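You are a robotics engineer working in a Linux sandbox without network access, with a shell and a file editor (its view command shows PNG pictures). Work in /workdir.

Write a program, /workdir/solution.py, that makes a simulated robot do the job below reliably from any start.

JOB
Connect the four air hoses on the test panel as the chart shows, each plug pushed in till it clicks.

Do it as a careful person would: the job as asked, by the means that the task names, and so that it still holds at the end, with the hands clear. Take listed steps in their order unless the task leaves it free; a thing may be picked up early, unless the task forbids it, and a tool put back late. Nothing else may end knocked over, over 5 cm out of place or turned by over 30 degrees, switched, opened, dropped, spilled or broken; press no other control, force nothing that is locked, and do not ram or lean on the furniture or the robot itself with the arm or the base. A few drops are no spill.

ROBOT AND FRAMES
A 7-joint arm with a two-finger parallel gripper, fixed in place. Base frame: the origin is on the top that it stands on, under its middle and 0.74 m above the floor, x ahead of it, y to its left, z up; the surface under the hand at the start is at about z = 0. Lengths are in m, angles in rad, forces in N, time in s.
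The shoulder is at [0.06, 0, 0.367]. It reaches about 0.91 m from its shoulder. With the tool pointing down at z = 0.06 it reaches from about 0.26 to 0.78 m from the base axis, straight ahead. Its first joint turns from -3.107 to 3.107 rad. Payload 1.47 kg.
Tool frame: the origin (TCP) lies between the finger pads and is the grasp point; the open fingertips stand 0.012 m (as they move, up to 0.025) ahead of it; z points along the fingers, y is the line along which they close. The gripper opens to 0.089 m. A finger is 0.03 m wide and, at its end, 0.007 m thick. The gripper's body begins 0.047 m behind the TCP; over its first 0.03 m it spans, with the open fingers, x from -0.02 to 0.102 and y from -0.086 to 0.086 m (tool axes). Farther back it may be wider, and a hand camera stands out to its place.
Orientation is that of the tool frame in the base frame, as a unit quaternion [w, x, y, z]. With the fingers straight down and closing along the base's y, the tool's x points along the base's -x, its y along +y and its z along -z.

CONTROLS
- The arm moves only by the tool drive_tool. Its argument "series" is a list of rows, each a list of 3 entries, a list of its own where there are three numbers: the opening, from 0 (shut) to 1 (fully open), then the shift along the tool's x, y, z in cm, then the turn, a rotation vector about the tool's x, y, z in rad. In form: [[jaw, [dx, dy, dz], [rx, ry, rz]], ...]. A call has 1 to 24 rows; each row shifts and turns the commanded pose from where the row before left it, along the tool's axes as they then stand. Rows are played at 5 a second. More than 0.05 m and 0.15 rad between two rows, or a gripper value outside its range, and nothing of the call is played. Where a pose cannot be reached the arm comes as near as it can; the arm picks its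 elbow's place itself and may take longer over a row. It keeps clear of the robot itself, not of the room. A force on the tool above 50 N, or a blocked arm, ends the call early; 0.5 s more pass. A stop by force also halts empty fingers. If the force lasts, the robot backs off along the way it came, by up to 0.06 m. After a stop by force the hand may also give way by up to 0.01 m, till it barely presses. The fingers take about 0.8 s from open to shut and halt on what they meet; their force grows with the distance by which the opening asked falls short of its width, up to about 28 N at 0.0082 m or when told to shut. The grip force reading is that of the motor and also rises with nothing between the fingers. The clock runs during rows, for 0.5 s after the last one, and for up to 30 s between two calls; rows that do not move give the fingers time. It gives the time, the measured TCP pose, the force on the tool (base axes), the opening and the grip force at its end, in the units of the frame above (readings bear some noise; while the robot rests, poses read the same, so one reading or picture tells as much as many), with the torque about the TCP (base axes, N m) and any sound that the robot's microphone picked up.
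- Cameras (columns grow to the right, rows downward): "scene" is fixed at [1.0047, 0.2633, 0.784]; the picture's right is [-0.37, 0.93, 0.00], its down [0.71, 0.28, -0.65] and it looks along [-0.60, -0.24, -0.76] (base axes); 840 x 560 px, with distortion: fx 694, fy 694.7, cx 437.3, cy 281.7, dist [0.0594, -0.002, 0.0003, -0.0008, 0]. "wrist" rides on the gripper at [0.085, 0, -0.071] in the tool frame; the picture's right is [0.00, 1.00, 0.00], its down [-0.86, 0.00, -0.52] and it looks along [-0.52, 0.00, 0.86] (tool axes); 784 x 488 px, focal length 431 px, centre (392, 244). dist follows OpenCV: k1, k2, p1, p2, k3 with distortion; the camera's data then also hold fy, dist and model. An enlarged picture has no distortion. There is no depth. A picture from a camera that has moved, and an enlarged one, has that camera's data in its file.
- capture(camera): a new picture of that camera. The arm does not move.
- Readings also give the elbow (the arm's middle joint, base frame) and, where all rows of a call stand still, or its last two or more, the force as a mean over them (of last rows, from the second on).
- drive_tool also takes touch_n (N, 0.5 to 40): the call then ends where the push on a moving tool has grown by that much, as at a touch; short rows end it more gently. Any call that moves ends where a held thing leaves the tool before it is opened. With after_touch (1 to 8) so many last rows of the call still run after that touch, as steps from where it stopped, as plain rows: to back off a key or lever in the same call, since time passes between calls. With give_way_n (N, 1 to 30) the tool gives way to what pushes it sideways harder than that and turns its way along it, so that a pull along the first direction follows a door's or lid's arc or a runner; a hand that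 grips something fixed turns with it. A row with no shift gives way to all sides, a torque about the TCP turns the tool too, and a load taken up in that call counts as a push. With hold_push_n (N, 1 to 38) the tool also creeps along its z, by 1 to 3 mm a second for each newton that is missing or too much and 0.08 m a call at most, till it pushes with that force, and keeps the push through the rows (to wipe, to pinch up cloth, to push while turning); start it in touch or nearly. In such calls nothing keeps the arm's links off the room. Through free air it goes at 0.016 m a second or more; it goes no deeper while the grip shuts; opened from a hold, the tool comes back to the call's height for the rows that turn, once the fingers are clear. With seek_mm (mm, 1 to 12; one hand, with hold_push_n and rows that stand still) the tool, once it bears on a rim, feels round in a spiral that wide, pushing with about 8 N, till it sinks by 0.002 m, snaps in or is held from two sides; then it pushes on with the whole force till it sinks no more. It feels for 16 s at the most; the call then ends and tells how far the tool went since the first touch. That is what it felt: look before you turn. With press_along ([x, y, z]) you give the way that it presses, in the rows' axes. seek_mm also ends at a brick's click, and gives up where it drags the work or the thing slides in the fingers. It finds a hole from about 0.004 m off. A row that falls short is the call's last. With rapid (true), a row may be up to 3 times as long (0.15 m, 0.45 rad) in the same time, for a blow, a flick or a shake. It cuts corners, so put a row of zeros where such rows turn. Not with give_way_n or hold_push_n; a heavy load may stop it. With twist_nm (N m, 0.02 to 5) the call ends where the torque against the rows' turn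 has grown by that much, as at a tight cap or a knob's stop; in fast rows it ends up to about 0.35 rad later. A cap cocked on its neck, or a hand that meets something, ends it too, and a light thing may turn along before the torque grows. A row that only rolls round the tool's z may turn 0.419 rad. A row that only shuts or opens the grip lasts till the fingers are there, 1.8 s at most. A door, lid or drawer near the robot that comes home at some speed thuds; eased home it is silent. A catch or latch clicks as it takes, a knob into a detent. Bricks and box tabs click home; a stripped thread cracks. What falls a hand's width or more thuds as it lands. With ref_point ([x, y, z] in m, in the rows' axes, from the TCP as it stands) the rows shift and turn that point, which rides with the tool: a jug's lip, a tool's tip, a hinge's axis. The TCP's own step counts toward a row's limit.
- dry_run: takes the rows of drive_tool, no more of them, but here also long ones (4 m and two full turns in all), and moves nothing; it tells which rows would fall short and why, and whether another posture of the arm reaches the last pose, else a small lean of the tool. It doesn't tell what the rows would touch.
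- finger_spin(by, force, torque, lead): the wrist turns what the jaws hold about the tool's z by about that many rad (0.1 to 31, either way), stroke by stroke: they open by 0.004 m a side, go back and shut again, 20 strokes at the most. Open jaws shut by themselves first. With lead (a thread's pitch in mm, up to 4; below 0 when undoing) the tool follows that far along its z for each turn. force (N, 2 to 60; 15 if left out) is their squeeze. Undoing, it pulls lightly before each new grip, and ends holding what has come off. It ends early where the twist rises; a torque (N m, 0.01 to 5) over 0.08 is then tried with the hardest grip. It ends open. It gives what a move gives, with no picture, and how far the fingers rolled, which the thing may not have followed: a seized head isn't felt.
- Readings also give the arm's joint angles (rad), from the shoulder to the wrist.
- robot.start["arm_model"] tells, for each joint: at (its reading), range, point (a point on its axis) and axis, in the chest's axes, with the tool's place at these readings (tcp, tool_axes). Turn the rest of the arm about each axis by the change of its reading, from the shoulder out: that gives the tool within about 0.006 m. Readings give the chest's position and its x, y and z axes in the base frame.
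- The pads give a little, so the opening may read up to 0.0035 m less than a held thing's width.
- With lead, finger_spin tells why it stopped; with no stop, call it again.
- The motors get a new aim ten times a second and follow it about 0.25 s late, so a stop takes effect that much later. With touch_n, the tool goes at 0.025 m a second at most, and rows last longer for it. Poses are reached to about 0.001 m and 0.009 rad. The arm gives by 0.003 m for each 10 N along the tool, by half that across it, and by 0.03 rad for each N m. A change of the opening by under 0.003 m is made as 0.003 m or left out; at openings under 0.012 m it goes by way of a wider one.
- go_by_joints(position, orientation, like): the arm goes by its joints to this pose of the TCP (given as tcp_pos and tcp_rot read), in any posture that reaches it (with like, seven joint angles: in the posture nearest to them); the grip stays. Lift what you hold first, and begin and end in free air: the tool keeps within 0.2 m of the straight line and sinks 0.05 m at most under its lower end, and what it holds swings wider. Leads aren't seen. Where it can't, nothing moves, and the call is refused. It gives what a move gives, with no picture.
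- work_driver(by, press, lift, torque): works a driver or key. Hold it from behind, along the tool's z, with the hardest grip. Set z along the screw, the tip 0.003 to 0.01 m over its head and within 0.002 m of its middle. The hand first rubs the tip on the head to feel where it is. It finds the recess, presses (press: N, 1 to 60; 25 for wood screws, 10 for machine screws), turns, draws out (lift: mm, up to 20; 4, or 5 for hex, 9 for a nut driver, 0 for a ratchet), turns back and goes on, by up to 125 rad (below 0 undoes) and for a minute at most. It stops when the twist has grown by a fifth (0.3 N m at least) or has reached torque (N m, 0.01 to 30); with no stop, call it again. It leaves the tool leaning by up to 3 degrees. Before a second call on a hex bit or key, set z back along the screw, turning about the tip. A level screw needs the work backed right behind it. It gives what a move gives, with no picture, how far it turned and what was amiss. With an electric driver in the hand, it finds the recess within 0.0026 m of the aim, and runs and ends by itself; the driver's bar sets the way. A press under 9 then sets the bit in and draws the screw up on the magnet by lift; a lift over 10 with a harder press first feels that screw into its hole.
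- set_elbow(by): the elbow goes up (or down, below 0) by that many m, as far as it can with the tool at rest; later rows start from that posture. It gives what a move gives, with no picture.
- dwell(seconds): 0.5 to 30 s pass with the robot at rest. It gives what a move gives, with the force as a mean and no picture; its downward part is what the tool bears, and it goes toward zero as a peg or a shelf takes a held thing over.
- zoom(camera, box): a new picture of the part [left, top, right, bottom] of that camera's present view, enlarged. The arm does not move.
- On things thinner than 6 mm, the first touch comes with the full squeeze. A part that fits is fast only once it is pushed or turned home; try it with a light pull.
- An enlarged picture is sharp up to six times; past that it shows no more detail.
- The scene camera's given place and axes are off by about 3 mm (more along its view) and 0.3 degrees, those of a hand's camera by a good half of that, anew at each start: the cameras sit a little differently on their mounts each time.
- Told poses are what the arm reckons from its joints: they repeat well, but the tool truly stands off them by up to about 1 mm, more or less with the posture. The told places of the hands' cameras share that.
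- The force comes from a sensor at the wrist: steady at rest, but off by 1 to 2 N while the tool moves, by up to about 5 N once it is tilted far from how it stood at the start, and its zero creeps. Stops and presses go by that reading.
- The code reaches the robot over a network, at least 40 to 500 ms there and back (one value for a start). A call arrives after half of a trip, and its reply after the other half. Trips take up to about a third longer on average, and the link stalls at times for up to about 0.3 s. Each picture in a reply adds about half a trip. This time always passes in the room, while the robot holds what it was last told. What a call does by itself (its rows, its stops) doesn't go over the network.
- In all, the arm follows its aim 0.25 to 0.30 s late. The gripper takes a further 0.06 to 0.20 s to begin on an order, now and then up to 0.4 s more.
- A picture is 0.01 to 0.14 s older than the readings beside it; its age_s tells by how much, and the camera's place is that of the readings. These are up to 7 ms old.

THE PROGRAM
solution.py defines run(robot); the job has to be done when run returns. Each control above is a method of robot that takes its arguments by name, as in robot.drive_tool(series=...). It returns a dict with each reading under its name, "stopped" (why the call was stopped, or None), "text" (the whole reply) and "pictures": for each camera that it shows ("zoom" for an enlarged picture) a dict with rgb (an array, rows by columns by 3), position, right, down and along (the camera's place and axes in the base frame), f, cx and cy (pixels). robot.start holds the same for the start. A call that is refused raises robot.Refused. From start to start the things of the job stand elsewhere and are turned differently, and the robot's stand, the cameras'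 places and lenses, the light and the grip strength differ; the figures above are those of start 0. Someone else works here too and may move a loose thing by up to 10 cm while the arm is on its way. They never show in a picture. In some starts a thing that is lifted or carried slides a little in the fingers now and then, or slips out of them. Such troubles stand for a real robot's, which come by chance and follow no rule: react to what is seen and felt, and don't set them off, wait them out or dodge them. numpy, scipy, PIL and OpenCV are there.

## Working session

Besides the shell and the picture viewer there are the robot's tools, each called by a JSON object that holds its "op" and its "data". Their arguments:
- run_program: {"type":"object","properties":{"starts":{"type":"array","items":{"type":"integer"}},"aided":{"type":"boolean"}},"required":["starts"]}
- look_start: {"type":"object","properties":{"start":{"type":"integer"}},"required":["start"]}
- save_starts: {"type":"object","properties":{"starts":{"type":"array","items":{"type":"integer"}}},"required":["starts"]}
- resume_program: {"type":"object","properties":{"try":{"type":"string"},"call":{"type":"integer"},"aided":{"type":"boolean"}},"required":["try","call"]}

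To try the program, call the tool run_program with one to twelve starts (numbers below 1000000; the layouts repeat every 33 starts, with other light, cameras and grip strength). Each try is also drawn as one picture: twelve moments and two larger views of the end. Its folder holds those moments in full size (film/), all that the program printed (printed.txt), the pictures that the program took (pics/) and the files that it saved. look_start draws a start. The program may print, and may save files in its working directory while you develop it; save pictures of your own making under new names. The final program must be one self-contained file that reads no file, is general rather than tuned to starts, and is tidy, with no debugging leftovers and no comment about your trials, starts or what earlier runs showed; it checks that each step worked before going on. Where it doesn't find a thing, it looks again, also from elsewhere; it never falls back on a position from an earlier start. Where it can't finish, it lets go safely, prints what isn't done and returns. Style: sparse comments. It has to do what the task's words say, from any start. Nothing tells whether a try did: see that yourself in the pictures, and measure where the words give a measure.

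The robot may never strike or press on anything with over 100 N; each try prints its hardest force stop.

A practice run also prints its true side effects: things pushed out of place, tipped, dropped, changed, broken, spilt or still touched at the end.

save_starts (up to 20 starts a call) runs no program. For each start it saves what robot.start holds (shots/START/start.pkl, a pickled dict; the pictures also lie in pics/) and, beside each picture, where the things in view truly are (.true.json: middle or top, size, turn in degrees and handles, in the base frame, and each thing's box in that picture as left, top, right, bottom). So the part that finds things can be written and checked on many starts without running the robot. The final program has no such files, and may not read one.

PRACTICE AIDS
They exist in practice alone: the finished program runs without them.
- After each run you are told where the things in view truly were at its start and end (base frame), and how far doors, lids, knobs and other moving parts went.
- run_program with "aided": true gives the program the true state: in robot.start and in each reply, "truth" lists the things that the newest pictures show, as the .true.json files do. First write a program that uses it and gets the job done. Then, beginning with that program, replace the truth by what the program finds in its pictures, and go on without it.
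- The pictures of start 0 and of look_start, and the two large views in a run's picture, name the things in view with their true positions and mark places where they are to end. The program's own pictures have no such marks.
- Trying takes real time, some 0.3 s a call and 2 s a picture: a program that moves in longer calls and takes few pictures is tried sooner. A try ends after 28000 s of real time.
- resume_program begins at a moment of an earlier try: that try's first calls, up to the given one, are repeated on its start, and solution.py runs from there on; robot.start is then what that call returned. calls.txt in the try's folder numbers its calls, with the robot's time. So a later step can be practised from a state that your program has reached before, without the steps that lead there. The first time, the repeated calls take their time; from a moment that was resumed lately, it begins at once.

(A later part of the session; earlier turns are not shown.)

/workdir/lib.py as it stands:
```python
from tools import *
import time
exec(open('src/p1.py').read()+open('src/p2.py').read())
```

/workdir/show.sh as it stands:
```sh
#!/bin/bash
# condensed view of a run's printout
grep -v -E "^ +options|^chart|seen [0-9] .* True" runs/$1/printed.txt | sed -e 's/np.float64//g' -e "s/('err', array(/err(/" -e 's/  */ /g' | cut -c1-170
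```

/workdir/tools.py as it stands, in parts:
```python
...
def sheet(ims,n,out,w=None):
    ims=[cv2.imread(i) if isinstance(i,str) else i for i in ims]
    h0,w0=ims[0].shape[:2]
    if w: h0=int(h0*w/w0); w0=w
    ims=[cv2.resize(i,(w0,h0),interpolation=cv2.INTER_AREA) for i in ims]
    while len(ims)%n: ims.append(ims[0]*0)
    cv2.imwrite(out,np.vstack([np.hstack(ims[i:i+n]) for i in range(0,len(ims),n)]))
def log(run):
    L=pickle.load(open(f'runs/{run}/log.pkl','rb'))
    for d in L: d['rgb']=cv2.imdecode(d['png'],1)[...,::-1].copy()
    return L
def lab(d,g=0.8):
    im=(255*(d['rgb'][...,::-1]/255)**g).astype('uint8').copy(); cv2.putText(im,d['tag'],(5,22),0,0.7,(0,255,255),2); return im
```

{"op": "run_program", "data": {"starts": [2,3,5,8,9,10], "aided": true}}

```text
start 2: the program ran to its end; ended at 975 s after 688 calls; force stops 0; side effects: none; picture: runs/013_start2/film.png
truly, at the start (base frame, m): blue air hose middle [0.587, 0.147, 0.012]; blue hose plug middle [0.815, 0.143, 0.016], turned -91.0 degrees; blue hose plug middle [0.36, 0.15, 0.016], turned -91.0 degrees; red air hose middle [0.586, 0.065, 0.012]; red hose plug middle [0.814, 0.061, 0.016], turned -91.0 degrees; red hose plug middle [0.358, 0.068, 0.016], turned -91.0 degrees; yellow air hose middle [0.588, 0.188, 0.012]; yellow hose plug middle [0.816, 0.184, 0.016], turned -91.0 degrees; yellow hose plug middle [0.36, 0.191, 0.016], turned -91.0 degrees; green air hose middle [0.587, 0.106, 0.012]; green hose plug middle [0.814, 0.102, 0.016], turned -91.0 degrees; green hose plug middle [0.359, 0.109, 0.016], turned -91.0 degrees; air test panel middle [0.535, -0.077, 0.021], turned 179.0 degrees; hose board middle [0.587, 0.132, 0.005], turned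 179.0 degrees; hose chart middle [0.537, -0.307, 0.133], turned 174.0 degrees
truly, at the end (base frame, m): blue air hose middle [0.599, -0.052, 0.101]; blue hose plug middle [0.711, -0.054, 0.052], turned -24.0 degrees; blue hose plug middle [0.451, -0.049, 0.052], turned 113.0 degrees; red air hose middle [0.58, -0.123, 0.117]; red hose plug middle [0.673, -0.054, 0.052], turned -68.0 degrees; red hose plug middle [0.521, -0.051, 0.052], turned 67.0 degrees; yellow air hose middle [0.485, -0.078, 0.143]; yellow hose plug middle [0.635, -0.053, 0.052], turned -69.0 degrees; yellow hose plug middle [0.359, -0.048, 0.052], turned 66.0 degrees; green air hose middle [0.526, -0.103, 0.119]; green hose plug middle [0.597, -0.052, 0.052], turned -24.0 degrees; green hose plug middle [0.397, -0.048, 0.052], turned 111.0 degrees; hose board middle [0.587, 0.132, 0.005], turned 179.0 degrees; air test panel middle [0.535, -0.077, 0.021], turned 179.0 degrees; hose chart middle [0.537, -0.307, 0.133], turned 174.0 degrees
012] True
== green 4 [ 0.601 -0.083  0.012] [-0.067 -0.032 -0.03 ] [-0.131  0.991  0.   ] 1
   TROUBLE not at its place
      seen 3 [ 0.601 -0.104  0.012] True
== green 4 [ 0.601 -0.102  0.012] [-0.068 -0.05  -0.03 ] [-0.259  0.966  0.   ] 1
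   TROUBLE not at its place
      seen 5 [ 0.586 -0.065  0.012] True
== green 4 [ 0.586 -0.065  0.012] [-0.052 -0.014 -0.03 ] [0.383 0.924 0.   ] 1
   TROUBLE not at its place
      seen 6 [ 0.629 -0.066  0.012] True
== green 4 [ 0.628 -0.066  0.012] [-0.093 -0.014 -0.03 ] [-0.866  0.5    0.   ] 1
   TROUBLE not at its place
      seen 0 [ 0.601 -0.084  0.012] True
== green 4 [ 0.601 -0.083  0.012] [-0.068 -0.032 -0.03 ] [-0.131  0.991  0.   ] 1
   TROUBLE not at its place
      seen 5 [ 0.586 -0.065  0.012] True
== green 4 [ 0.586 -0.065  0.012] [-0.052 -0.014 -0.03 ] [0.383 0.924 0.   ] 1
   TROUBLE not at its place
      seen 6 [ 0.628 -0.066  0.012] True
== green 4 [ 0.628 -0.066  0.012] [-0.093 -0.014 -0.03 ] [-0.924  0.383  0.   ] 1
   TROUBLE not at its place
      seen 0 [ 0.601 -0.084  0.012] True
== green 4 [ 0.601 -0.083  0.012] [-0.068 -0.032 -0.03 ] [-0.131  0.991  0.   ] 1
   TROUBLE not at its place
1 0.87; 2 0.96; 3 1.0; A 1.0; B 1.0; C 1.0; D 0.87;       seen 0 [ 0.601 -0.084  0.012] True
== green 4 [ 0.601 -0.083  0.012] [-0.067 -0.032 -0.03 ] [-0.131  0.991  0.   ] 1
   TROUBLE not at its place
      seen 5 [ 0.586 -0.065  0.012] True
== green 4 [ 0.586 -0.065  0.012] [-0.052 -0.013 -0.03 ] [0.383 0.924 0.   ] 1
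   TROUBLE not at its place
      seen 6 [ 0.628 -0.066  0.012] True
== green 4 [ 0.627 -0.066  0.012] [-0.093 -0.014 -0.03 ] [-0.924  0.383  0.   ] 1
   TROUBLE not at its place
      seen 0 [ 0.601 -0.084  0.012] True
== green 4 [ 0.601 -0.083  0.012] [-0.068 -0.032 -0.03 ] [-0.131  0.991  0.   ] 1
   TROUBLE not at its place
      seen 3 [ 0.601 -0.103  0.012] True
== green 4 [ 0.601 -0.101  0.012] [-0.068 -0.05  -0.03 ] [-0.259  0.966  0.   ] 1
   TROUBLE not at its place
      seen 5 [ 0.586 -0.065  0.012] True
== green 4 [ 0.586 -0.065  0.012] [-0.052 -0.014 -0.03 ] [0.383 0.924 0.   ] 1
   TROUBLE not at its place
      seen 6 [ 0.628 -0.066  0.012] True
== green 4 [ 0.628 -0.066  0.012] [-0.093 -0.014 -0.03 ] [-0.866  0.5    0.   ] 1
   TROUBLE not at its place
      seen 0 [ 0.601 -0.084  0.012] True
== green 4 [ 0.601 -0.083  0.012] [-0.067 -0.032 -0.03 ] [-0.131  0.991  0.   ] 1
   TROUBLE not at its place
1 0.8; 2 0.93; 3 0.98; A 1.0; B 1.0; C 1.0; D 0.89; Not connected: port 4.

start 3: the program ran to its end; ended at 622 s after 463 calls; force stops 0; side effects: none; picture: runs/013_start3/film.png
truly, at the start (base frame, m): blue air hose middle [0.578, 0.256, 0.012]; blue hose plug middle [0.805, 0.258, 0.016], turned -89.0 degrees; blue hose plug middle [0.35, 0.253, 0.016], turned -89.0 degrees; red air hose middle [0.579, 0.174, 0.012]; red hose plug middle [0.806, 0.176, 0.016], turned -89.0 degrees; red hose plug middle [0.351, 0.171, 0.016], turned -89.0 degrees; yellow air hose middle [0.577, 0.297, 0.012]; yellow hose plug middle [0.805, 0.299, 0.016], turned -89.0 degrees; yellow hose plug middle [0.349, 0.294, 0.016], turned -89.0 degrees; green air hose middle [0.578, 0.214, 0.012]; green hose plug middle [0.806, 0.217,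 0.016], turned -89.0 degrees; green hose plug middle [0.35, 0.212, 0.016], turned -89.0 degrees; hose chart middle [0.627, -0.194, 0.133], turned 177.0 degrees; air test panel middle [0.531, 0.032, 0.021], turned -176.0 degrees
truly, at the end (base frame, m): blue air hose middle [0.586, 0.07, 0.088]; blue hose plug middle [0.703, 0.073, 0.052], turned -19.0 degrees; blue hose plug middle [0.444, 0.054, 0.052], turned 118.0 degrees; red air hose middle [0.565, 0.044, 0.158]; red hose plug middle [0.665, 0.07, 0.052], turned -63.0 degrees; red hose plug middle [0.513, 0.059, 0.052], turned 72.0 degrees; yellow air hose middle [0.485, 0.055, 0.154]; yellow hose plug middle [0.627, 0.067, 0.052], turned -64.0 degrees; yellow hose plug middle [0.352, 0.047, 0.052], turned 71.0 degrees; green air hose middle [0.51, 0.019, 0.074]; green hose plug middle [0.589, 0.065, 0.052], turned -24.0 degrees; green hose plug middle [0.39, 0.05, 0.053], turned 119.0 degrees; hose board middle [0.578, 0.24, 0.005], turned -179.0 degrees; air test panel middle [0.529, 0.034, 0.021], turned -176.0 degrees; hose chart middle [0.627, -0.194, 0.133], turned 177.0 degrees
4  0.   ] 1
   TROUBLE not at its place
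      seen 4 [0.6   0.05  0.012] True
== green 4 [0.599 0.051 0.012] [-0.068 -0.013 -0.03 ] [-0.5    0.866  0.   ] 1
      call 374 plug [0.592 0.062 0.052] [ 0.04  -0.07   0.997] ('err', array([0.4, 0.3, 9. ]), 1)
      options [(np.float64(3.7), False, 138, 0.026, 0.027), (np.float64(3.9), False, 138, 0.026, 0.027), (np.float64(4.0), False, 138, 0.026, 0.02)] 1205
      by way of high
      touch False -3.3 -0.1 gap 0.014
      short [ 0.006 -0.008 -0.001] [ 0.001 -0.009 -0.008] [ 0.394  0.581 -0.094  2.128 -1.363  0.559  2.423] [14.1 -7.7 -8.2]
      put down [0.672 0.188 0.012] [ 0.896  0.444 -0.   ] 6.3
   HEARD 384 pop look green4
      short [-0.008  0.009  0.002] [ 0.003 -0.009  0.009] [ 0.414  1.007  0.236  1.468 -1.264  1.107 -0.803] [-0.7 -0.8 -1.3]
   HEARD 390 thud over green4
      seen 0 [0.61  0.217 0.012] True
== green 4 [0.61  0.217 0.012] [-0.089  0.153 -0.03 ] [-0.966  0.259  0.   ] 1
      call 401 plug [0.608 0.218 0.017] [-0.965  0.262 -0.   ] ('err', array([ 1.2, -0.1, -1.4]), 90)
      options [(np.float64(0.0), True, 42, 0.006, 0.027), (np.float64(0.3), True, 42, 0.006, 0.02), (np.float64(0.3), True, 42, 0.003, 0.027)] 134
      touch True -1.3 -0.3 gap 0.0145
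      put down [0.607 0.274 0.012] [ 0.69   0.724 -0.   ] 1.9
      seen 0 [0.608 0.256 0.012] True
== green 4 [0.608 0.256 0.012] [-0.09   0.192 -0.03 ] [-0.609  0.793  0.   ] 1
      short [-0.008 -0.003  0.017] [-0.     0.004  0.001] [ 0.12   1.464  0.363  0.332  0.389  1.728 -2.005] [ 0.7  2.7 -0.1]
      call 426 plug [0.604 0.258 0.017] [-0.574  0.819 -0.   ] ('err', array([-0.1, -0.5,  0.9]), 87)
      options [(np.float64(0.0), True, 42, 0.006, 0.027), (np.float64(0.3), True, 42, 0.006, 0.02), (np.float64(0.3), True, 42, 0.003, 0.027)] 2
      touch True -1.4 1.2 gap 0.0145
      call 431 held moved [ 0.4 -0.4  0. ] 14.2 ('err', array([-0. ,  0. ,  1.2]), 87)
        ring 41 0.56 [2.6 1.  0.1]
        ring 36 0.45 [2.7 1.3 0.4]
      call 439 held moved [-1.3  0.4 -0.3] 14.0 ('err', array([-0.3,  0.5,  0.6]), 3)
      try 0 0 touch 1.7 depth 4.1 [-2.5 -0.6 10.2] [ 0.7 -0.2 -0.3]
      call 445 held moved [1.  0.1 0.1] 14.1 ('err', array([-0.9, -0.3, -0.3]), 1)
      pressed [-1.7 -0.3 11.9] 'popthudsnap'
   SEATED green 4 offset [ -0.4   0.3 -10.6] az 0 t 608.6
1 0.91; 2 0.91; 3 0.24;         ring 21 0.34 4 0.8; A 0.73; B 1.0; C 1.0; D 1.0; 3 0.27;         ring 25 0.29 3 0.24;         ring 10 0.42 All four hoses are connected.

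start 5: the program ran to its end; ended at 363 s after 350 calls; force stops 0; side effects: none; picture: runs/013_start5/film.png
truly, at the start (base frame, m): blue air hose middle [0.581, 0.199, 0.012]; blue hose plug middle [0.809, 0.208, 0.016], turned -88.0 degrees; blue hose plug middle [0.354, 0.189, 0.016], turned -88.0 degrees; red air hose middle [0.585, 0.117, 0.012]; red hose plug middle [0.812, 0.126, 0.016], turned -88.0 degrees; red hose plug middle [0.357, 0.107, 0.016], turned -88.0 degrees; yellow air hose middle [0.579, 0.24, 0.012]; yellow hose plug middle [0.807, 0.249, 0.016], turned -88.0 degrees; yellow hose plug middle [0.352, 0.23, 0.016], turned -88.0 degrees; green air hose middle [0.583, 0.158, 0.012]; green hose plug middle [0.81, 0.167, 0.016], turned -88.0 degrees; green hose plug middle [0.355, 0.148, 0.016], turned -88.0 degrees; hose chart middle [0.626, -0.262, 0.133], turned 178.0 degrees; light switch rocker middle [0.62, -0.486, 0.453], turned to 7.0 degrees (shut -7.0, open 7.0); air test panel middle [0.548, -0.02, 0.021], turned -179.0 degrees
truly, at the end (base frame, m): blue air hose middle [0.61, 0.009, 0.098]; blue hose plug middle [0.724, 0.011, 0.052], turned -21.0 degrees; blue hose plug middle [0.464, 0.004, 0.052], turned 115.0 degrees; red air hose middle [0.595, -0.065, 0.103]; red hose plug middle [0.686, 0.01, 0.052], turned -67.0 degrees; red hose plug middle [0.534, 0.006, 0.052], turned 70.0 degrees; yellow air hose middle [0.499, -0.024, 0.142]; yellow hose plug middle [0.648, 0.009, 0.052], turned -67.0 degrees; yellow hose plug middle [0.372, 0.002, 0.052], turned 69.0 degrees; green air hose middle [0.542, -0.013, 0.078]; green hose plug middle [0.61, 0.008, 0.052], turned -21.0 degrees; green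 hose plug middle [0.41, 0.003, 0.052], turned 116.0 degrees; hose board middle [0.582, 0.183, 0.005], turned -178.0 degrees; air test panel middle [0.548, -0.02, 0.021], turned -179.0 degrees
truly, parts that move: light switch rocker turns from -7 (shut) to 7 (open) degrees: 7 at the start, 7 to 7 on the way, 7 at the end
np.float64(0.3), True, 42, 0.006, 0.02), (np.float64(0.3), True, 42, 0.003, 0.027)] 0
      touch True -0.3 -0.3 gap 0.0136
      call 243 held moved [-0.1  0.4  0.5] 14.4 ('err', array([-0. ,  0.3,  0.3]), 90)
        ring 61 1.09 [ 0.  -0.4  0.7]
        ring 61 0.76 [-0.  -0.5  0.7]
      call 252 held moved [-0.9 -0.7 -0.2] 14.0 ('err', array([-1.1, -0.5, -0.8]), 0)
      try 0 0 touch 0.9 depth 5.1 [-1.7  0.3 10.2] [ 0.2 -0.2  0. ]
      call 259 held moved [ 0.   0.  -0.2] 14.0 ('err', array([-0.7,  0.1, -0.2]), 1)
      pressed [-1.4 -0.5 14.4] 'snap'
   SEATED yellow 3 offset [ -0.1   0.3 -10.4] az 0 t 275.5
      seen 0 [0.759 0.183 0.012] True
== blue 1 [0.759 0.184 0.012] [-0.216  0.172 -0.03 ] [0.707 0.707 0.   ] 1
      call 280 plug [0.757 0.185 0.017] [ 0.755  0.656 -0.   ] ('err', array([ 1.4, -0.2,  0.7]), 90)
      options [(np.float64(0.0), True, 42, 0.006, 0.027), (np.float64(0.3), True, 42, 0.006, 0.02), (np.float64(0.3), True, 42, 0.003, 0.027)] 0
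      touch True -1.8 0.0 gap 0.0136
      call 285 held moved [-0.1  0.1  0.4] 14.4 ('err', array([0.4, 0.4, 0.2]), 90)
        ring 61 1.08 [-0.3 -0.7  0.7]
        ring 61 0.71 [-0.  -0.3  0.8]
      call 293 held moved [-0.9 -0.6 -0.4] 13.9 ('err', array([-0.5, -0.6, -0.6]), 1)
      try 0 0 touch 0.8 depth 3.6 [-3.4  0.  10.4] [ 0.  -0.1  0. ]
      call 299 held moved [0. 0. 0.] 14.0 ('err', array([-0.4, -0.7, -0.4]), 1)
      pressed [-2.5 -0.4 16.8] 'snap'
   SEATED blue 1 offset [ -0.2   0.1 -10.4] az 0 t 319.7
      seen 0 [0.364 0.218 0.012] True
== yellow D [0.364 0.219 0.012] [ 0.178  0.217 -0.03 ] [-0.609  0.793  0.   ] 1
      call 322 plug [0.366 0.22  0.016] [-0.691  0.723 -0.   ] ('err', array([-0.5, -1. ,  1. ]), 90)
      options [(np.float64(0.0), True, 42, 0.006, 0.027), (np.float64(0.3), True, 42, 0.006, 0.02), (np.float64(0.3), True, 42, 0.003, 0.027)] 0
      touch True 0.2 0.2 gap 0.0136
      call 327 held moved [-0.5 -0.5 -0.4] 13.8 ('err', array([ 0.3, -0.3,  1. ]), 90)
        ring 61 1.05 [ 0.  -0.5  0.6]
        ring 61 0.73 [-0.  -0.3  0.7]
      call 335 held moved [-0.6  0.3 -0.9] 13.7 ('err', array([-0.1, -0.2, -0.3]), 0)
      try 0 0 touch 1.0 depth 5.3 [-1.3  0.1 11.8] [0.1 0.  0.2]
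      call 342 held moved [ 0.5  0.  -0.2] 13.8 ('err', array([-0. , -0.3, -0.6]), 0)
      pressed [-1.5  0.1 10.4] 'snap'
   SEATED yellow D offset [ -0.2  -0.1 -10.2] az 0 t 356.4
1 0.91; 2 0.98; 3 0.98; 4 0.93; A 1.0; B 1.0; C 0.98; D 0.89; All four hoses are connected.

start 8: the program ran to its end; ended at 388 s after 324 calls; force stops 0; side effects: none; picture: runs/013_start8/film.png
truly, at the start (base frame, m): blue air hose middle [0.527, 0.089, 0.012]; blue hose plug middle [0.755, 0.081, 0.016], turned -92.0 degrees; blue hose plug middle [0.299, 0.098, 0.016], turned -92.0 degrees; red air hose middle [0.524, 0.008, 0.012]; red hose plug middle [0.752, -0.001, 0.016], turned -92.0 degrees; red hose plug middle [0.296, 0.016, 0.016], turned -92.0 degrees; yellow air hose middle [0.529, 0.13, 0.012]; yellow hose plug middle [0.756, 0.122, 0.016], turned -92.0 degrees; yellow hose plug middle [0.301, 0.139, 0.016], turned -92.0 degrees; green air hose middle [0.526, 0.048, 0.012]; green hose plug middle [0.753, 0.04, 0.016], turned -92.0 degrees; green hose plug middle [0.298, 0.057, 0.016], turned -92.0 degrees; air test panel middle [0.477, -0.123, 0.021], turned -177.0 degrees; hose board middle [0.526, 0.074, 0.005], turned 178.0 degrees; hose chart middle [0.508, -0.349, 0.133], turned -172.0 degrees
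truly, at the end (base frame, m): blue air hose middle [0.538, -0.129, 0.136]; blue hose plug middle [0.652, -0.088, 0.052], turned -20.0 degrees; blue hose plug middle [0.392, -0.101, 0.052], turned 117.0 degrees; red air hose middle [0.523, -0.152, 0.141]; red hose plug middle [0.614, -0.09, 0.052], turned -65.0 degrees; red hose plug middle [0.462, -0.098, 0.052], turned 71.0 degrees; yellow air hose middle [0.428, -0.133, 0.139]; yellow hose plug middle [0.575, -0.092, 0.052], turned -65.0 degrees; yellow hose plug middle [0.3, -0.106, 0.053], turned 59.0 degrees; green air hose middle [0.467, -0.152, 0.082]; green hose plug middle [0.538, -0.094, 0.052], turned -21.0 degrees; green hose plug middle [0.338, -0.104, 0.052], turned 116.0 degrees; hose board middle [0.526, 0.074, 0.005], turned 178.0 degrees; air test panel middle [0.477, -0.123, 0.021], turned -177.0 degrees; hose chart middle [0.508, -0.349, 0.133], turned -172.0 degrees
 0.006, 0.027), (np.float64(0.3), True, 42, 0.006, 0.02), (np.float64(0.3), True, 42, 0.003, 0.027)] 14
      touch True -1.1 -0.0 gap 0.0135
      call 225 held moved [-0.2 -0.  -0. ] 14.2 ('err', array([-0.1,  0.4,  0.7]), 90)
        ring 61 1.07 [0.3 0.  0.5]
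        ring 61 0.8 [0.4 0.  0.6]
      call 235 held moved [-0.6  0.1 -0.8] 13.8 ('err', array([-1.4,  0.1, -0.1]), 0)
      try 0 0 touch 0.8 depth 3.7 [-4.4  1.2 10.5] [0.6 0.1 0.3]
      call 241 held moved [-0.2 -0.   0.1] 13.8 ('err', array([-0.8, -0.6, -0. ]), 0)
      pressed [-0.2  0.6 10.7] 'snap'
   SEATED yellow 3 offset [ -0.5   0.5 -10.5] az 0 t 291.0
      seen 0 [0.708 0.061 0.012] True
== blue 1 [0.708 0.061 0.012] [-0.239  0.147 -0.03 ] [0.866 0.5   0.   ] 1
      call 259 plug [0.705 0.062 0.016] [ 0.847  0.532 -0.   ] ('err', array([0.4, 0. , 0.5]), 90)
      options [(np.float64(0.0), True, 42, 0.006, 0.027), (np.float64(0.3), True, 42, 0.006, 0.02), (np.float64(0.3), True, 42, 0.003, 0.027)] 0
      touch True -1.2 -0.3 gap 0.0135
      call 264 held moved [-0.4  0.4 -0. ] 14.2 ('err', array([-0.4,  0.2,  0.1]), 90)
        ring 61 1.09 [0.4 0.3 0.5]
        ring 61 0.76 [0.3 0.5 0.6]
      call 272 held moved [-0.5 -0.3 -0.5] 13.8 ('err', array([-0.3, -0.2, -0.1]), 0)
      try 0 0 touch 1.1 depth 5.1 [-2.5  0.7 10.3] [0.6 0.1 0.3]
      call 279 held moved [-0.2  0.3  0. ] 13.8 ('err', array([-0.9,  0.7,  0.3]), 0)
      pressed [-1.3 -0.4 13.8] 'snap'
   SEATED blue 1 offset [ -0.7   0.5 -10.6] az 0 t 340.9
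      seen 0 [0.31  0.128 0.012] True
== yellow D [0.31  0.129 0.012] [ 0.155  0.233 -0.03 ] [-0.609  0.793  0.   ] 1
      call 299 plug [0.311 0.13  0.017] [-0.611  0.791  0.   ] ('err', array([ 0.6, -0.1,  0.3]), 90)
      options [(np.float64(0.0), True, 42, 0.006, 0.027), (np.float64(0.3), True, 42, 0.006, 0.02), (np.float64(0.3), True, 42, 0.003, 0.027)] 0
      touch True -1.6 0.2 gap 0.0135
      call 304 held moved [ 0.5  0.2 -0.6] 13.8 ('err', array([0.5, 0. , 0.5]), 90)
        ring 61 1.06 [ 0.6 -0.5  0.4]
        ring 61 0.78 [ 0.5 -0.6  0.5]
      call 311 held moved [-1.1 -0.1 -0.5] 13.6 ('err', array([-0.3,  0.1, -0. ]), 1)
      try 0 0 touch 0.5 depth 5.5 [-1.8  1.9 12.3] [0.4 0.3 0.2]
      call 317 held moved [-0.   0.  -0.2] 13.7 ('err', array([-0.2, -0. , -0.4]), 1)
      pressed [-0.1 -0.1  9.3] 'snap'
   SEATED yellow D offset [-0.3  0.  -9.9] az 12 t 380.5
1 0.8; 2 0.96; 3 0.98; 4 1.0; A 1.0; B 1.0; C 0.98; D 0.89; All four hoses are connected.

start 9: the program ran to its end; ended at 889 s after 703 calls; force stops 0; side effects: none; picture: runs/013_start9/film.png
truly, at the start (base frame, m): blue air hose middle [0.593, 0.258, 0.012]; blue hose plug middle [0.821, 0.258, 0.016], turned -90.0 degrees; blue hose plug middle [0.365, 0.258, 0.016], turned -90.0 degrees; red air hose middle [0.593, 0.176, 0.012]; red hose plug middle [0.821, 0.176, 0.016], turned -90.0 degrees; red hose plug middle [0.365, 0.176, 0.016], turned -90.0 degrees; yellow air hose middle [0.593, 0.299, 0.012]; yellow hose plug middle [0.821, 0.299, 0.016], turned -90.0 degrees; yellow hose plug middle [0.365, 0.299, 0.016], turned -90.0 degrees; green air hose middle [0.593, 0.217, 0.012]; green hose plug middle [0.821, 0.217, 0.016], turned -90.0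 degrees; green hose plug middle [0.365, 0.217, 0.016], turned -90.0 degrees; hose chart middle [0.67, -0.165, 0.133], turned -180.0 degrees; air test panel middle [0.522, 0.037, 0.021], turned -176.0 degrees
truly, at the end (base frame, m): blue air hose middle [0.586, 0.067, 0.105]; blue hose plug middle [0.696, 0.074, 0.052], turned -19.0 degrees; blue hose plug middle [0.437, 0.058, 0.052], turned 118.0 degrees; red air hose middle [0.606, 0.008, 0.136]; red hose plug middle [0.658, 0.072, 0.052], turned -20.0 degrees; red hose plug middle [0.506, 0.062, 0.052], turned 117.0 degrees; yellow air hose middle [0.473, 0.031, 0.143]; yellow hose plug middle [0.62, 0.07, 0.052], turned -65.0 degrees; yellow hose plug middle [0.345, 0.051, 0.053], turned 71.0 degrees; green air hose middle [0.513, 0.006, 0.087]; green hose plug middle [0.582, 0.067, 0.052], turned -18.0 degrees; green hose plug middle [0.383, 0.054, 0.053], turned 117.0 degrees; hose board middle [0.593, 0.243, 0.005], turned 180.0 degrees; air test panel middle [0.522, 0.037, 0.021], turned -176.0 degrees; hose chart middle [0.67, -0.165, 0.133], turned -180.0 degrees

Trying again: the green plug lies out of reach.
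      seen 4 [0.59  0.053 0.012] True
== green 4 [0.59  0.054 0.012] [-0.068 -0.013 -0.03 ] [-0.383  0.924  0.   ] 1
      call 455 plug [0.579 0.067 0.034] [ 0.047 -0.062  0.997] ('err', array([ 0.5,  2.1, -8.8]), 1)
      options [] 1286
Trying again: the green plug lies out of reach.
      seen 4 [0.591 0.053 0.012] True
== green 4 [0.59  0.054 0.012] [-0.068 -0.013 -0.03 ] [-0.383  0.924  0.   ] 1
      call 473 plug [0.58  0.067 0.04 ] [ 0.035 -0.021  0.999] ('err', array([ 1.8,  0.9, -3. ]), 1)
      options [] 1276
Trying again: the green plug lies out of reach.
      seen 4 [0.591 0.053 0.012] True
== green 4 [0.59  0.054 0.012] [-0.068 -0.013 -0.03 ] [-0.383  0.924  0.   ] 1
      call 492 plug [0.579 0.067 0.038] [ 0.046 -0.062  0.997] ('err', array([ 0.5,  2. , -5.4]), 1)
      options [] 1273
Trying again: the green plug lies out of reach.
      seen 4 [0.591 0.055 0.012] True
== green 4 [0.59  0.054 0.012] [-0.068 -0.013 -0.03 ] [-0.383  0.924  0.   ] 1
   TROUBLE not at its place
      seen 6 [0.618 0.054 0.012] True
== green 4 [0.618 0.054 0.012] [-0.095 -0.015 -0.03 ] [-0.866  0.5    0.   ] 1
   TROUBLE not at its place
1 0.91; 2 0.98; 3 0.98; A 1.0; B 1.0; C 1.0; D 0.89;       seen 1 [0.582 0.036 0.012] True
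== green 4 [0.582 0.038 0.012] [-0.058 -0.029 -0.03 ] [0. 1. 0.] 1
   TROUBLE not at its place
      seen 2 [0.613 0.03  0.012] True
== green 4 [0.613 0.031 0.012] [-0.088 -0.038 -0.03 ] [-0.707  0.707  0.   ] 1
   TROUBLE not at its place
      seen 6 [0.618 0.054 0.012] True
== green 4 [0.617 0.054 0.012] [-0.095 -0.015 -0.03 ] [-0.866  0.5    0.   ] 1
   TROUBLE not at its place
      seen 0 [0.592 0.029 0.012] True
== green 4 [0.592 0.03  0.012] [-0.068 -0.037 -0.03 ] [-0.259  0.966  0.   ] 1
   TROUBLE not at its place
      seen 2 [0.613 0.031 0.012] True
== green 4 [0.613 0.031 0.012] [-0.089 -0.038 -0.03 ] [-0.707  0.707  0.   ] 1
   TROUBLE not at its place
      by way of high
      seen 4 [0.591 0.053 0.012] True
== green 4 [0.59  0.054 0.012] [-0.068 -0.013 -0.03 ] [-0.383  0.924  0.   ] 1
   TROUBLE not at its place
      seen 6 [0.618 0.054 0.012] True
== green 4 [0.618 0.054 0.012] [-0.095 -0.015 -0.03 ] [-0.866  0.5    0.   ] 1
   TROUBLE not at its place
      seen 0 [0.592 0.028 0.012] True
== green 4 [0.592 0.03  0.012] [-0.068 -0.037 -0.03 ] [-0.259  0.966  0.   ] 1
   TROUBLE not at its place
1 0.91; 2 1.0; 3 0.98; A 1.0; B 1.0; C 1.0; D 0.89; Not connected: port 4.

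start 10: the program ran to its end; ended at 332 s after 322 calls; force stops 0; side effects: none; picture: runs/013_start10/film.png
truly, at the start (base frame, m): blue air hose middle [0.539, 0.185, 0.012]; blue hose plug middle [0.767, 0.176, 0.016], turned -92.0 degrees; blue hose plug middle [0.312, 0.194, 0.016], turned -92.0 degrees; red air hose middle [0.536, 0.103, 0.012]; red hose plug middle [0.764, 0.094, 0.016], turned -92.0 degrees; red hose plug middle [0.309, 0.112, 0.016], turned -92.0 degrees; yellow air hose middle [0.541, 0.226, 0.012]; yellow hose plug middle [0.769, 0.216, 0.016], turned -92.0 degrees; yellow hose plug middle [0.314, 0.235, 0.016], turned -92.0 degrees; green air hose middle [0.538, 0.144, 0.012]; green hose plug middle [0.765, 0.135, 0.016], turned -92.0 degrees; green hose plug middle [0.31, 0.153, 0.016], turned -92.0 degrees; hose board middle [0.539, 0.17, 0.005], turned 178.0 degrees; air test panel middle [0.477, -0.03, 0.021], turned 177.0 degrees
truly, at the end (base frame, m): blue air hose middle [0.539, -0.006, 0.096]; blue hose plug middle [0.654, -0.012, 0.052], turned -25.0 degrees; blue hose plug middle [0.394, -0.001, 0.052], turned 111.0 degrees; red air hose middle [0.517, -0.074, 0.12]; red hose plug middle [0.616, -0.01, 0.052], turned -69.0 degrees; red hose plug middle [0.464, -0.004, 0.052], turned 65.0 degrees; yellow air hose middle [0.427, -0.03, 0.143]; yellow hose plug middle [0.578, -0.009, 0.052], turned -70.0 degrees; yellow hose plug middle [0.302, 0.003, 0.053], turned 65.0 degrees; green air hose middle [0.465, -0.06, 0.084]; green hose plug middle [0.54, -0.007, 0.052], turned -25.0 degrees; green hose plug middle [0.34, 0.002, 0.052], turned 111.0 degrees; hose board middle [0.539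, 0.17, 0.005], turned 178.0 degrees; air test panel middle [0.477, -0.03, 0.021], turned 177.0 degrees; hose chart middle [0.515, -0.244, 0.133], turned -178.0 degrees
oat64(0.3), True, 42, 0.006, 0.02), (np.float64(0.3), True, 42, 0.003, 0.027)] 0
      touch True -0.6 -0.1 gap 0.0137
      call 223 held moved [0.1 0.5 0.1] 14.5 ('err', array([-0.1,  0.1,  0. ]), 90)
        ring 61 0.94 [-0.6 -1.4  0.1]
        ring 61 0.76 [-1.  -1.6 -0.1]
      call 231 held moved [-1.3 -0.9 -0.1] 13.8 ('err', array([-0.9, -0.3,  0.1]), 0)
      try 0 0 touch 1.1 depth 3.5 [-4.1  0.6 10.8] [ 0.2  0.  -0.1]
      call 236 held moved [ 0.3  0.  -0.4] 14.0 ('err', array([-0.4, -0.7, -0.2]), 0)
      pressed [-2.  -0.4 12.7] 'snap'
   SEATED yellow 3 offset [  0.4   0.2 -10.1] az 0 t 245.7
      seen 0 [0.704 0.15  0.012] True
== blue 1 [0.704 0.15  0.012] [-0.221  0.164 -0.03 ] [0.793 0.609 0.   ] 1
      call 255 plug [0.702 0.151 0.018] [ 0.819  0.573 -0.   ] ('err', array([ 2.1, -0.5,  0.2]), 90)
      options [(np.float64(0.0), True, 42, 0.006, 0.027), (np.float64(0.3), True, 42, 0.006, 0.02), (np.float64(0.3), True, 42, 0.003, 0.027)] 0
      touch False -2.8 -0.0 gap 0.0137
      call 260 held moved [-2.4 -0.6  0.2] 13.5 ('err', array([-0.3,  0.1,  0.6]), 90)
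        ring 61 1.03 [-0.7 -1.4  0.1]
        ring 61 0.72 [-0.9 -1.7 -0.1]
      call 267 held moved [-1.   0.3 -0.3] 14.2 ('err', array([-0.9, -0. , -0.2]), 1)
      try 0 0 touch 0.4 depth 4.8 [-0.9 -0.3 10.9] [ 0.5  0.  -0.1]
      call 275 held moved [ 0.1 -0.1 -0.3] 14.2 ('err', array([-0.7, -0.8,  0.5]), 0)
      pressed [-3.1  0.3 16.2] 'snap'
   SEATED blue 1 offset [  0.2   0.2 -10.2] az 0 t 286.2
      seen 0 [0.319 0.227 0.012] True
== yellow D [0.319 0.227 0.012] [ 0.167  0.224 -0.03 ] [-0.5    0.866  0.   ] 1
      call 295 plug [0.321 0.227 0.016] [-0.579  0.816 -0.   ] ('err', array([-0.5, -0.9,  1.5]), 90)
      options [(np.float64(0.0), True, 42, 0.006, 0.027), (np.float64(0.3), True, 42, 0.006, 0.02), (np.float64(0.3), True, 42, 0.003, 0.027)] 0
      touch True -0.3 0.2 gap 0.0137
      call 300 held moved [-0.  -0.3  0.2] 13.8 ('err', array([-0. , -0.4,  0.9]), 90)
        ring 61 1.04 [-0.9 -1.1 -0.1]
        ring 61 0.71 [-0.9 -1.2  0.2]
      call 308 held moved [-1.3 -0.2 -1.6] 13.7 ('err', array([-0.4, -0.3,  0.2]), 1)
      try 0 0 touch 0.2 depth 4.5 [-1.6 -0.8 11. ] [0.1 0.1 0. ]
      call 314 held moved [-0.3 -0.   0.2] 13.8 ('err', array([-0.7, -0.8,  0.3]), 0)
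      pressed [ 0.3 -0.8  9. ] 'snap'
   SEATED yellow D offset [-0.2  0.3 -9.3] az 0 t 323.5
1 0.91; 2 0.98; 3 0.93; 4 1.0; A 1.0; B 1.0; C 0.82; D 0.87; All four hoses are connected.
```

```bash
cd /workdir; for s in 2 3 9; do echo "--- $s"; ./show.sh 013_start$s | grep -v -E "^ ring|call .* plug|touch True|held moved|pressed.*snap|try 0 0" | awk '/; /{c++} c<1||(c==1&&/; /)' | cut -c1-150; done; for s in 5 8 10; do ./show.sh 013_start$s | grep -E "Trying|TROUB|STOP|HEARD|short|regrip|try [^0]|way of"; done
```

```text
--- 2
mount [-0.3 -0.1 2.2] panel [ 0.534 -0.05 0.042] [-1. 0.021 0. ]
== red 2 [0.807 0.062 0.012] [-0.271 0.117 -0.03 ] [1. 0. 0.] 2
 SEATED red 2 offset [ -0. 0.4 -10.1] az 0 t 71.2
== red A [0.354 0.076 0.012] [ 0.183 0.122 -0.03 ] [-0.793 0.609 0. ] 1
 SEATED red A offset [ -0.1 -0. -10.1] az 0 t 124.8
== green C [0.364 0.11 0.012] [ 0.174 0.156 -0.03 ] [-1. 0. 0.] 2
 SEATED green C offset [ 0.2 0.3 -9.8] az 0 t 178.0
== green 4 [0.72 0.079 0.012] [-0.183 0.133 -0.03 ] [0.924 0.383 0. ] 1
Trying again: the green plug was not taken properly.
== green 4 [0.727 0.083 0.012] [-0.189 0.137 -0.03 ] [0.866 0.5 0. ] 1
 SEATED green 4 offset [ 0.3 -0.1 -9.9] az 0 t 264.5
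== blue B [0.364 0.151 0.012] [ 0.174 0.198 -0.03 ] [-0.991 0.131 0. ] 2
 SEATED blue B offset [ -0.1 0.1 -10. ] az 0 t 317.4
== yellow 3 [0.809 0.185 0.012] [-0.27 0.241 -0.03 ] [1. 0. 0.] 2
 SEATED yellow 3 offset [ 0.5 -0.5 -10.2] az 0 t 373.1
== blue 1 [0.752 0.115 0.012] [-0.214 0.17 -0.03 ] [0.707 0.707 0. ] 1
 SEATED blue 1 offset [ 0.1 -0.3 -10.1] az 0 t 432.1
== yellow D [0.37 0.182 0.012] [ 0.169 0.228 -0.03 ] [-0.609 0.793 0. ] 1
 SEATED yellow D offset [ 0.1 -0.4 -9.5] az 0 t 480.9
== green 4 [ 0.601 -0.083 0.012] [-0.067 -0.032 -0.03 ] [-0.131 0.991 0. ] 1
 TROUBLE not at its place
== green 4 [ 0.601 -0.102 0.012] [-0.068 -0.05 -0.03 ] [-0.259 0.966 0. ] 1
 TROUBLE not at its place
== green 4 [ 0.586 -0.065 0.012] [-0.052 -0.014 -0.03 ] [0.383 0.924 0. ] 1
 TROUBLE not at its place
== green 4 [ 0.628 -0.066 0.012] [-0.093 -0.014 -0.03 ] [-0.866 0.5 0. ] 1
 TROUBLE not at its place
== green 4 [ 0.601 -0.083 0.012] [-0.068 -0.032 -0.03 ] [-0.131 0.991 0. ] 1
 TROUBLE not at its place
== green 4 [ 0.586 -0.065 0.012] [-0.052 -0.014 -0.03 ] [0.383 0.924 0. ] 1
 TROUBLE not at its place
== green 4 [ 0.628 -0.066 0.012] [-0.093 -0.014 -0.03 ] [-0.924 0.383 0. ] 1
 TROUBLE not at its place
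== green 4 [ 0.601 -0.083 0.012] [-0.068 -0.032 -0.03 ] [-0.131 0.991 0. ] 1
 TROUBLE not at its place
== green 4 [ 0.601 -0.083 0.012] [-0.067 -0.032 -0.03 ] [-0.131 0.991 0. ] 1
 TROUBLE not at its place
== green 4 [ 0.586 -0.065 0.012] [-0.052 -0.013 -0.03 ] [0.383 0.924 0. ] 1
 TROUBLE not at its place
== green 4 [ 0.627 -0.066 0.012] [-0.093 -0.014 -0.03 ] [-0.924 0.383 0. ] 1
 TROUBLE not at its place
== green 4 [ 0.601 -0.083 0.012] [-0.068 -0.032 -0.03 ] [-0.131 0.991 0. ] 1
 TROUBLE not at its place
== green 4 [ 0.601 -0.101 0.012] [-0.068 -0.05 -0.03 ] [-0.259 0.966 0. ] 1
 TROUBLE not at its place
== green 4 [ 0.586 -0.065 0.012] [-0.052 -0.014 -0.03 ] [0.383 0.924 0. ] 1
 TROUBLE not at its place
== green 4 [ 0.628 -0.066 0.012] [-0.093 -0.014 -0.03 ] [-0.866 0.5 0. ] 1
 TROUBLE not at its place
== green 4 [ 0.601 -0.083 0.012] [-0.067 -0.032 -0.03 ] [-0.131 0.991 0. ] 1
 TROUBLE not at its place
1 0.8; 2 0.93; 3 0.98; A 1.0; B 1.0; C 1.0; D 0.89; Not connected: port 4.
--- 3
mount [-0.2 1.4 -1.4] panel [0.531 0.059 0.042] [-0.998 -0.065 0. ]
== red 2 [0.804 0.175 0.012] [-0.28 0.099 -0.03 ] [1. 0. 0.] 2
 SEATED red 2 offset [ 0.1 0.7 -9.7] az 0 t 66.1
== red A [0.349 0.177 0.012] [ 0.174 0.13 -0.03 ] [-0.793 0.609 0. ] 1
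 SEATED red A offset [-0.2 0.3 -9.8] az 0 t 116.1
== green C [0.358 0.211 0.012] [ 0.162 0.164 -0.03 ] [-0.991 -0.131 0. ] 2
 SEATED green C offset [ 0.2 0.7 -9.7] az 0 t 162.0
== green 4 [0.717 0.19 0.012] [-0.195 0.118 -0.03 ] [0.793 0.609 0. ] 1
Trying again: the green plug was not taken properly.
== green 4 [0.727 0.196 0.012] [-0.205 0.125 -0.03 ] [0.707 0.707 0. ] 1
 SEATED green 4 offset [ 0. 0.2 -10.1] az 0 t 241.9
== blue B [0.358 0.253 0.012] [ 0.16 0.205 -0.03 ] [-0.991 -0.131 0. ] 2
 SEATED blue B offset [-0.2 0.2 -9.7] az 0 t 288.4
== yellow 3 [0.802 0.299 0.012] [-0.287 0.222 -0.03 ] [0.991 0.131 0. ] 2
 SEATED yellow 3 offset [-0.1 0.2 -9.9] az 0 t 338.9
== blue 1 [0.753 0.233 0.012] [-0.233 0.159 -0.03 ] [0.866 0.5 0. ] 1
 SEATED blue 1 offset [ -0.3 0.2 -10. ] az 0 t 390.9
== yellow D [0.36 0.284 0.012] [ 0.155 0.236 -0.03 ] [-0.609 0.793 0. ] 1
 SEATED yellow D offset [ 0. 0. -10.] az 0 t 437.0
== green 4 [0.601 0.029 0.012] [-0.069 -0.034 -0.03 ] [-0.383 0.924 0. ] 1
 TROUBLE not at its place
== green 4 [0.599 0.051 0.012] [-0.068 -0.013 -0.03 ] [-0.5 0.866 0. ] 1
 by way of high
 touch False -3.3 -0.1 gap 0.014
 short [ 0.006 -0.008 -0.001] [ 0.001 -0.009 -0.008] [ 0.394 0.581 -0.094 2.128 -1.363 0.559 2.423] [14.1 -7.7 -8.2]
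 put down [0.672 0.188 0.012] [ 0.896 0.444 -0. ] 6.3
 HEARD 384 pop look green4
 short [-0.008 0.009 0.002] [ 0.003 -0.009 0.009] [ 0.414 1.007 0.236 1.468 -1.264 1.107 -0.803] [-0.7 -0.8 -1.3]
 HEARD 390 thud over green4
== green 4 [0.61 0.217 0.012] [-0.089 0.153 -0.03 ] [-0.966 0.259 0. ] 1
 put down [0.607 0.274 0.012] [ 0.69 0.724 -0. ] 1.9
== green 4 [0.608 0.256 0.012] [-0.09 0.192 -0.03 ] [-0.609 0.793 0. ] 1
 short [-0.008 -0.003 0.017] [-0. 0.004 0.001] [ 0.12 1.464 0.363 0.332 0.389 1.728 -2.005] [ 0.7 2.7 -0.1]
 SEATED green 4 offset [ -0.4 0.3 -10.6] az 0 t 608.6
1 0.91; 2 0.91; 3 0.24; ring 21 0.34 4 0.8; A 0.73; B 1.0; C 1.0; D 1.0; 3 0.27; ring 25 0.29 3 0.24; ring 10 0.42 All four hoses are connected.
--- 9
mount [ 1. -0.5 1.2] panel [0.522 0.063 0.042] [-0.998 -0.065 0. ]
== red A [0.374 0.174 0.012] [ 0.141 0.121 -0.03 ] [-0.991 -0.131 0. ] 2
 SEATED red A offset [ -0.5 -0.2 -10.2] az 0 t 57.8
== red 2 [0.827 0.18 0.012] [-0.312 0.097 -0.03 ] [0.924 0.383 0. ] 1
 touch False -2.9 0.2 gap 0.0024
Trying again: the red plug was not taken properly.
== red 2 [0.843 0.188 0.012] [-0.329 0.104 -0.03 ] [0.924 0.383 0. ] 1
 SEATED red 2 offset [ 0.1 0.3 -10.6] az 0 t 135.9
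== green C [0.374 0.215 0.012] [ 0.138 0.161 -0.03 ] [-0.991 -0.131 0. ] 2
 SEATED green C offset [-0.1 0.3 -9.4] az 0 t 178.8
== green 4 [0.714 0.186 0.012] [-0.2 0.111 -0.03 ] [0.924 0.383 0. ] 1
 SEATED green 4 offset [-0.2 -0. -9.8] az 0 t 230.7
== blue B [0.374 0.256 0.012] [ 0.135 0.203 -0.03 ] [-0.991 -0.131 0. ] 2
 SEATED blue B offset [-0.4 0.4 -9.8] az 0 t 274.9
== yellow 3 [0.819 0.298 0.012] [-0.312 0.215 -0.03 ] [1. 0. 0.] 2
 SEATED yellow 3 offset [ 0.1 0.3 -10.1] az 0 t 326.6
== blue 1 [0.75 0.226 0.012] [-0.238 0.148 -0.03 ] [0.707 0.707 0. ] 1
 SEATED blue 1 offset [-0.3 0. -9.8] az 0 t 379.1
== yellow D [0.367 0.296 0.012] [ 0.14 0.243 -0.03 ] [-0.5 0.866 0. ] 1
 SEATED yellow D offset [ -0.5 0.6 -10. ] az 0 t 422.5
== green 4 [0.592 0.03 0.012] [-0.068 -0.038 -0.03 ] [-0.259 0.966 0. ] 1
 TROUBLE not at its place
== green 4 [0.613 0.031 0.012] [-0.089 -0.038 -0.03 ] [-0.707 0.707 0. ] 1
 TROUBLE not at its place
== green 4 [0.59 0.054 0.012] [-0.068 -0.013 -0.03 ] [-0.383 0.924 0. ] 1
Trying again: the green plug lies out of reach.
== green 4 [0.59 0.054 0.012] [-0.068 -0.013 -0.03 ] [-0.383 0.924 0. ] 1
Trying again: the green plug lies out of reach.
== green 4 [0.59 0.054 0.012] [-0.068 -0.013 -0.03 ] [-0.383 0.924 0. ] 1
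Trying again: the green plug lies out of reach.
== green 4 [0.59 0.054 0.012] [-0.068 -0.013 -0.03 ] [-0.383 0.924 0. ] 1
Trying again: the green plug lies out of reach.
== green 4 [0.59 0.054 0.012] [-0.068 -0.013 -0.03 ] [-0.383 0.924 0. ] 1
Trying again: the green plug lies out of reach.
== green 4 [0.59 0.054 0.012] [-0.068 -0.013 -0.03 ] [-0.383 0.924 0. ] 1
Trying again: the green plug lies out of reach.
== green 4 [0.59 0.054 0.012] [-0.068 -0.013 -0.03 ] [-0.383 0.924 0. ] 1
 TROUBLE not at its place
== green 4 [0.618 0.054 0.012] [-0.095 -0.015 -0.03 ] [-0.866 0.5 0. ] 1
 TROUBLE not at its place
== green 4 [0.582 0.038 0.012] [-0.058 -0.029 -0.03 ] [0. 1. 0.] 1
 TROUBLE not at its place
== green 4 [0.613 0.031 0.012] [-0.088 -0.038 -0.03 ] [-0.707 0.707 0. ] 1
 TROUBLE not at its place
== green 4 [0.617 0.054 0.012] [-0.095 -0.015 -0.03 ] [-0.866 0.5 0. ] 1
 TROUBLE not at its place
== green 4 [0.592 0.03 0.012] [-0.068 -0.037 -0.03 ] [-0.259 0.966 0. ] 1
 TROUBLE not at its place
== green 4 [0.613 0.031 0.012] [-0.089 -0.038 -0.03 ] [-0.707 0.707 0. ] 1
 TROUBLE not at its place
 by way of high
== green 4 [0.59 0.054 0.012] [-0.068 -0.013 -0.03 ] [-0.383 0.924 0. ] 1
 TROUBLE not at its place
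== green 4 [0.618 0.054 0.012] [-0.095 -0.015 -0.03 ] [-0.866 0.5 0. ] 1
 TROUBLE not at its place
== green 4 [0.592 0.03 0.012] [-0.068 -0.037 -0.03 ] [-0.259 0.966 0. ] 1
 TROUBLE not at its place
1 0.91; 2 1.0; 3 0.98; A 1.0; B 1.0; C 1.0; D 0.89; Not connected: port 4.
Trying again: the green plug was not taken properly.
```

```bash
cd /workdir; for s in 2 3 9; do grep -m1 -o -E "1 0\.[0-9]+; 2 .*" runs/013_start$s/printed.txt | cut -c1-200; done; cat > t5.py <<'E'
from lib import *
ims=[]
for r in ('013_start2','013_start9'):
    L=log(r); C=[d for d in L if d['tag']=='check']
    print([(d['n'],d['cam']) for d in C])
    ims+=[lab(d) for d in C[:2]]
sheet(ims,2,'tmp/a.png',784)
E
python t5.py
```

```text
1 0.89; 2 0.96; 3 1.0; 4 0.69;         ring 36 0.22 A 1.0; B 1.0; C 1.0; D 0.91;       seen 0 [ 0.601 -0.085  0.012] True
1 0.93; 2 0.98; 3 0.98; 4 0.51;         ring 41 0.37 A 1.0; B 1.0; C 0.89; D 0.8;       seen 0 [0.602 0.028 0.012] True
1 0.91; 2 1.0; 3 0.98; 4 0.56;         ring 41 0.3 A 1.0; B 1.0; C 0.98; D 0.89;       seen 0 [0.592 0.028 0.012] True
[(356, 'wrist'), (357, 'zoom'), (522, 'wrist'), (688, 'wrist')]
[(351, 'wrist'), (352, 'zoom'), (535, 'wrist'), (703, 'wrist')]
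```

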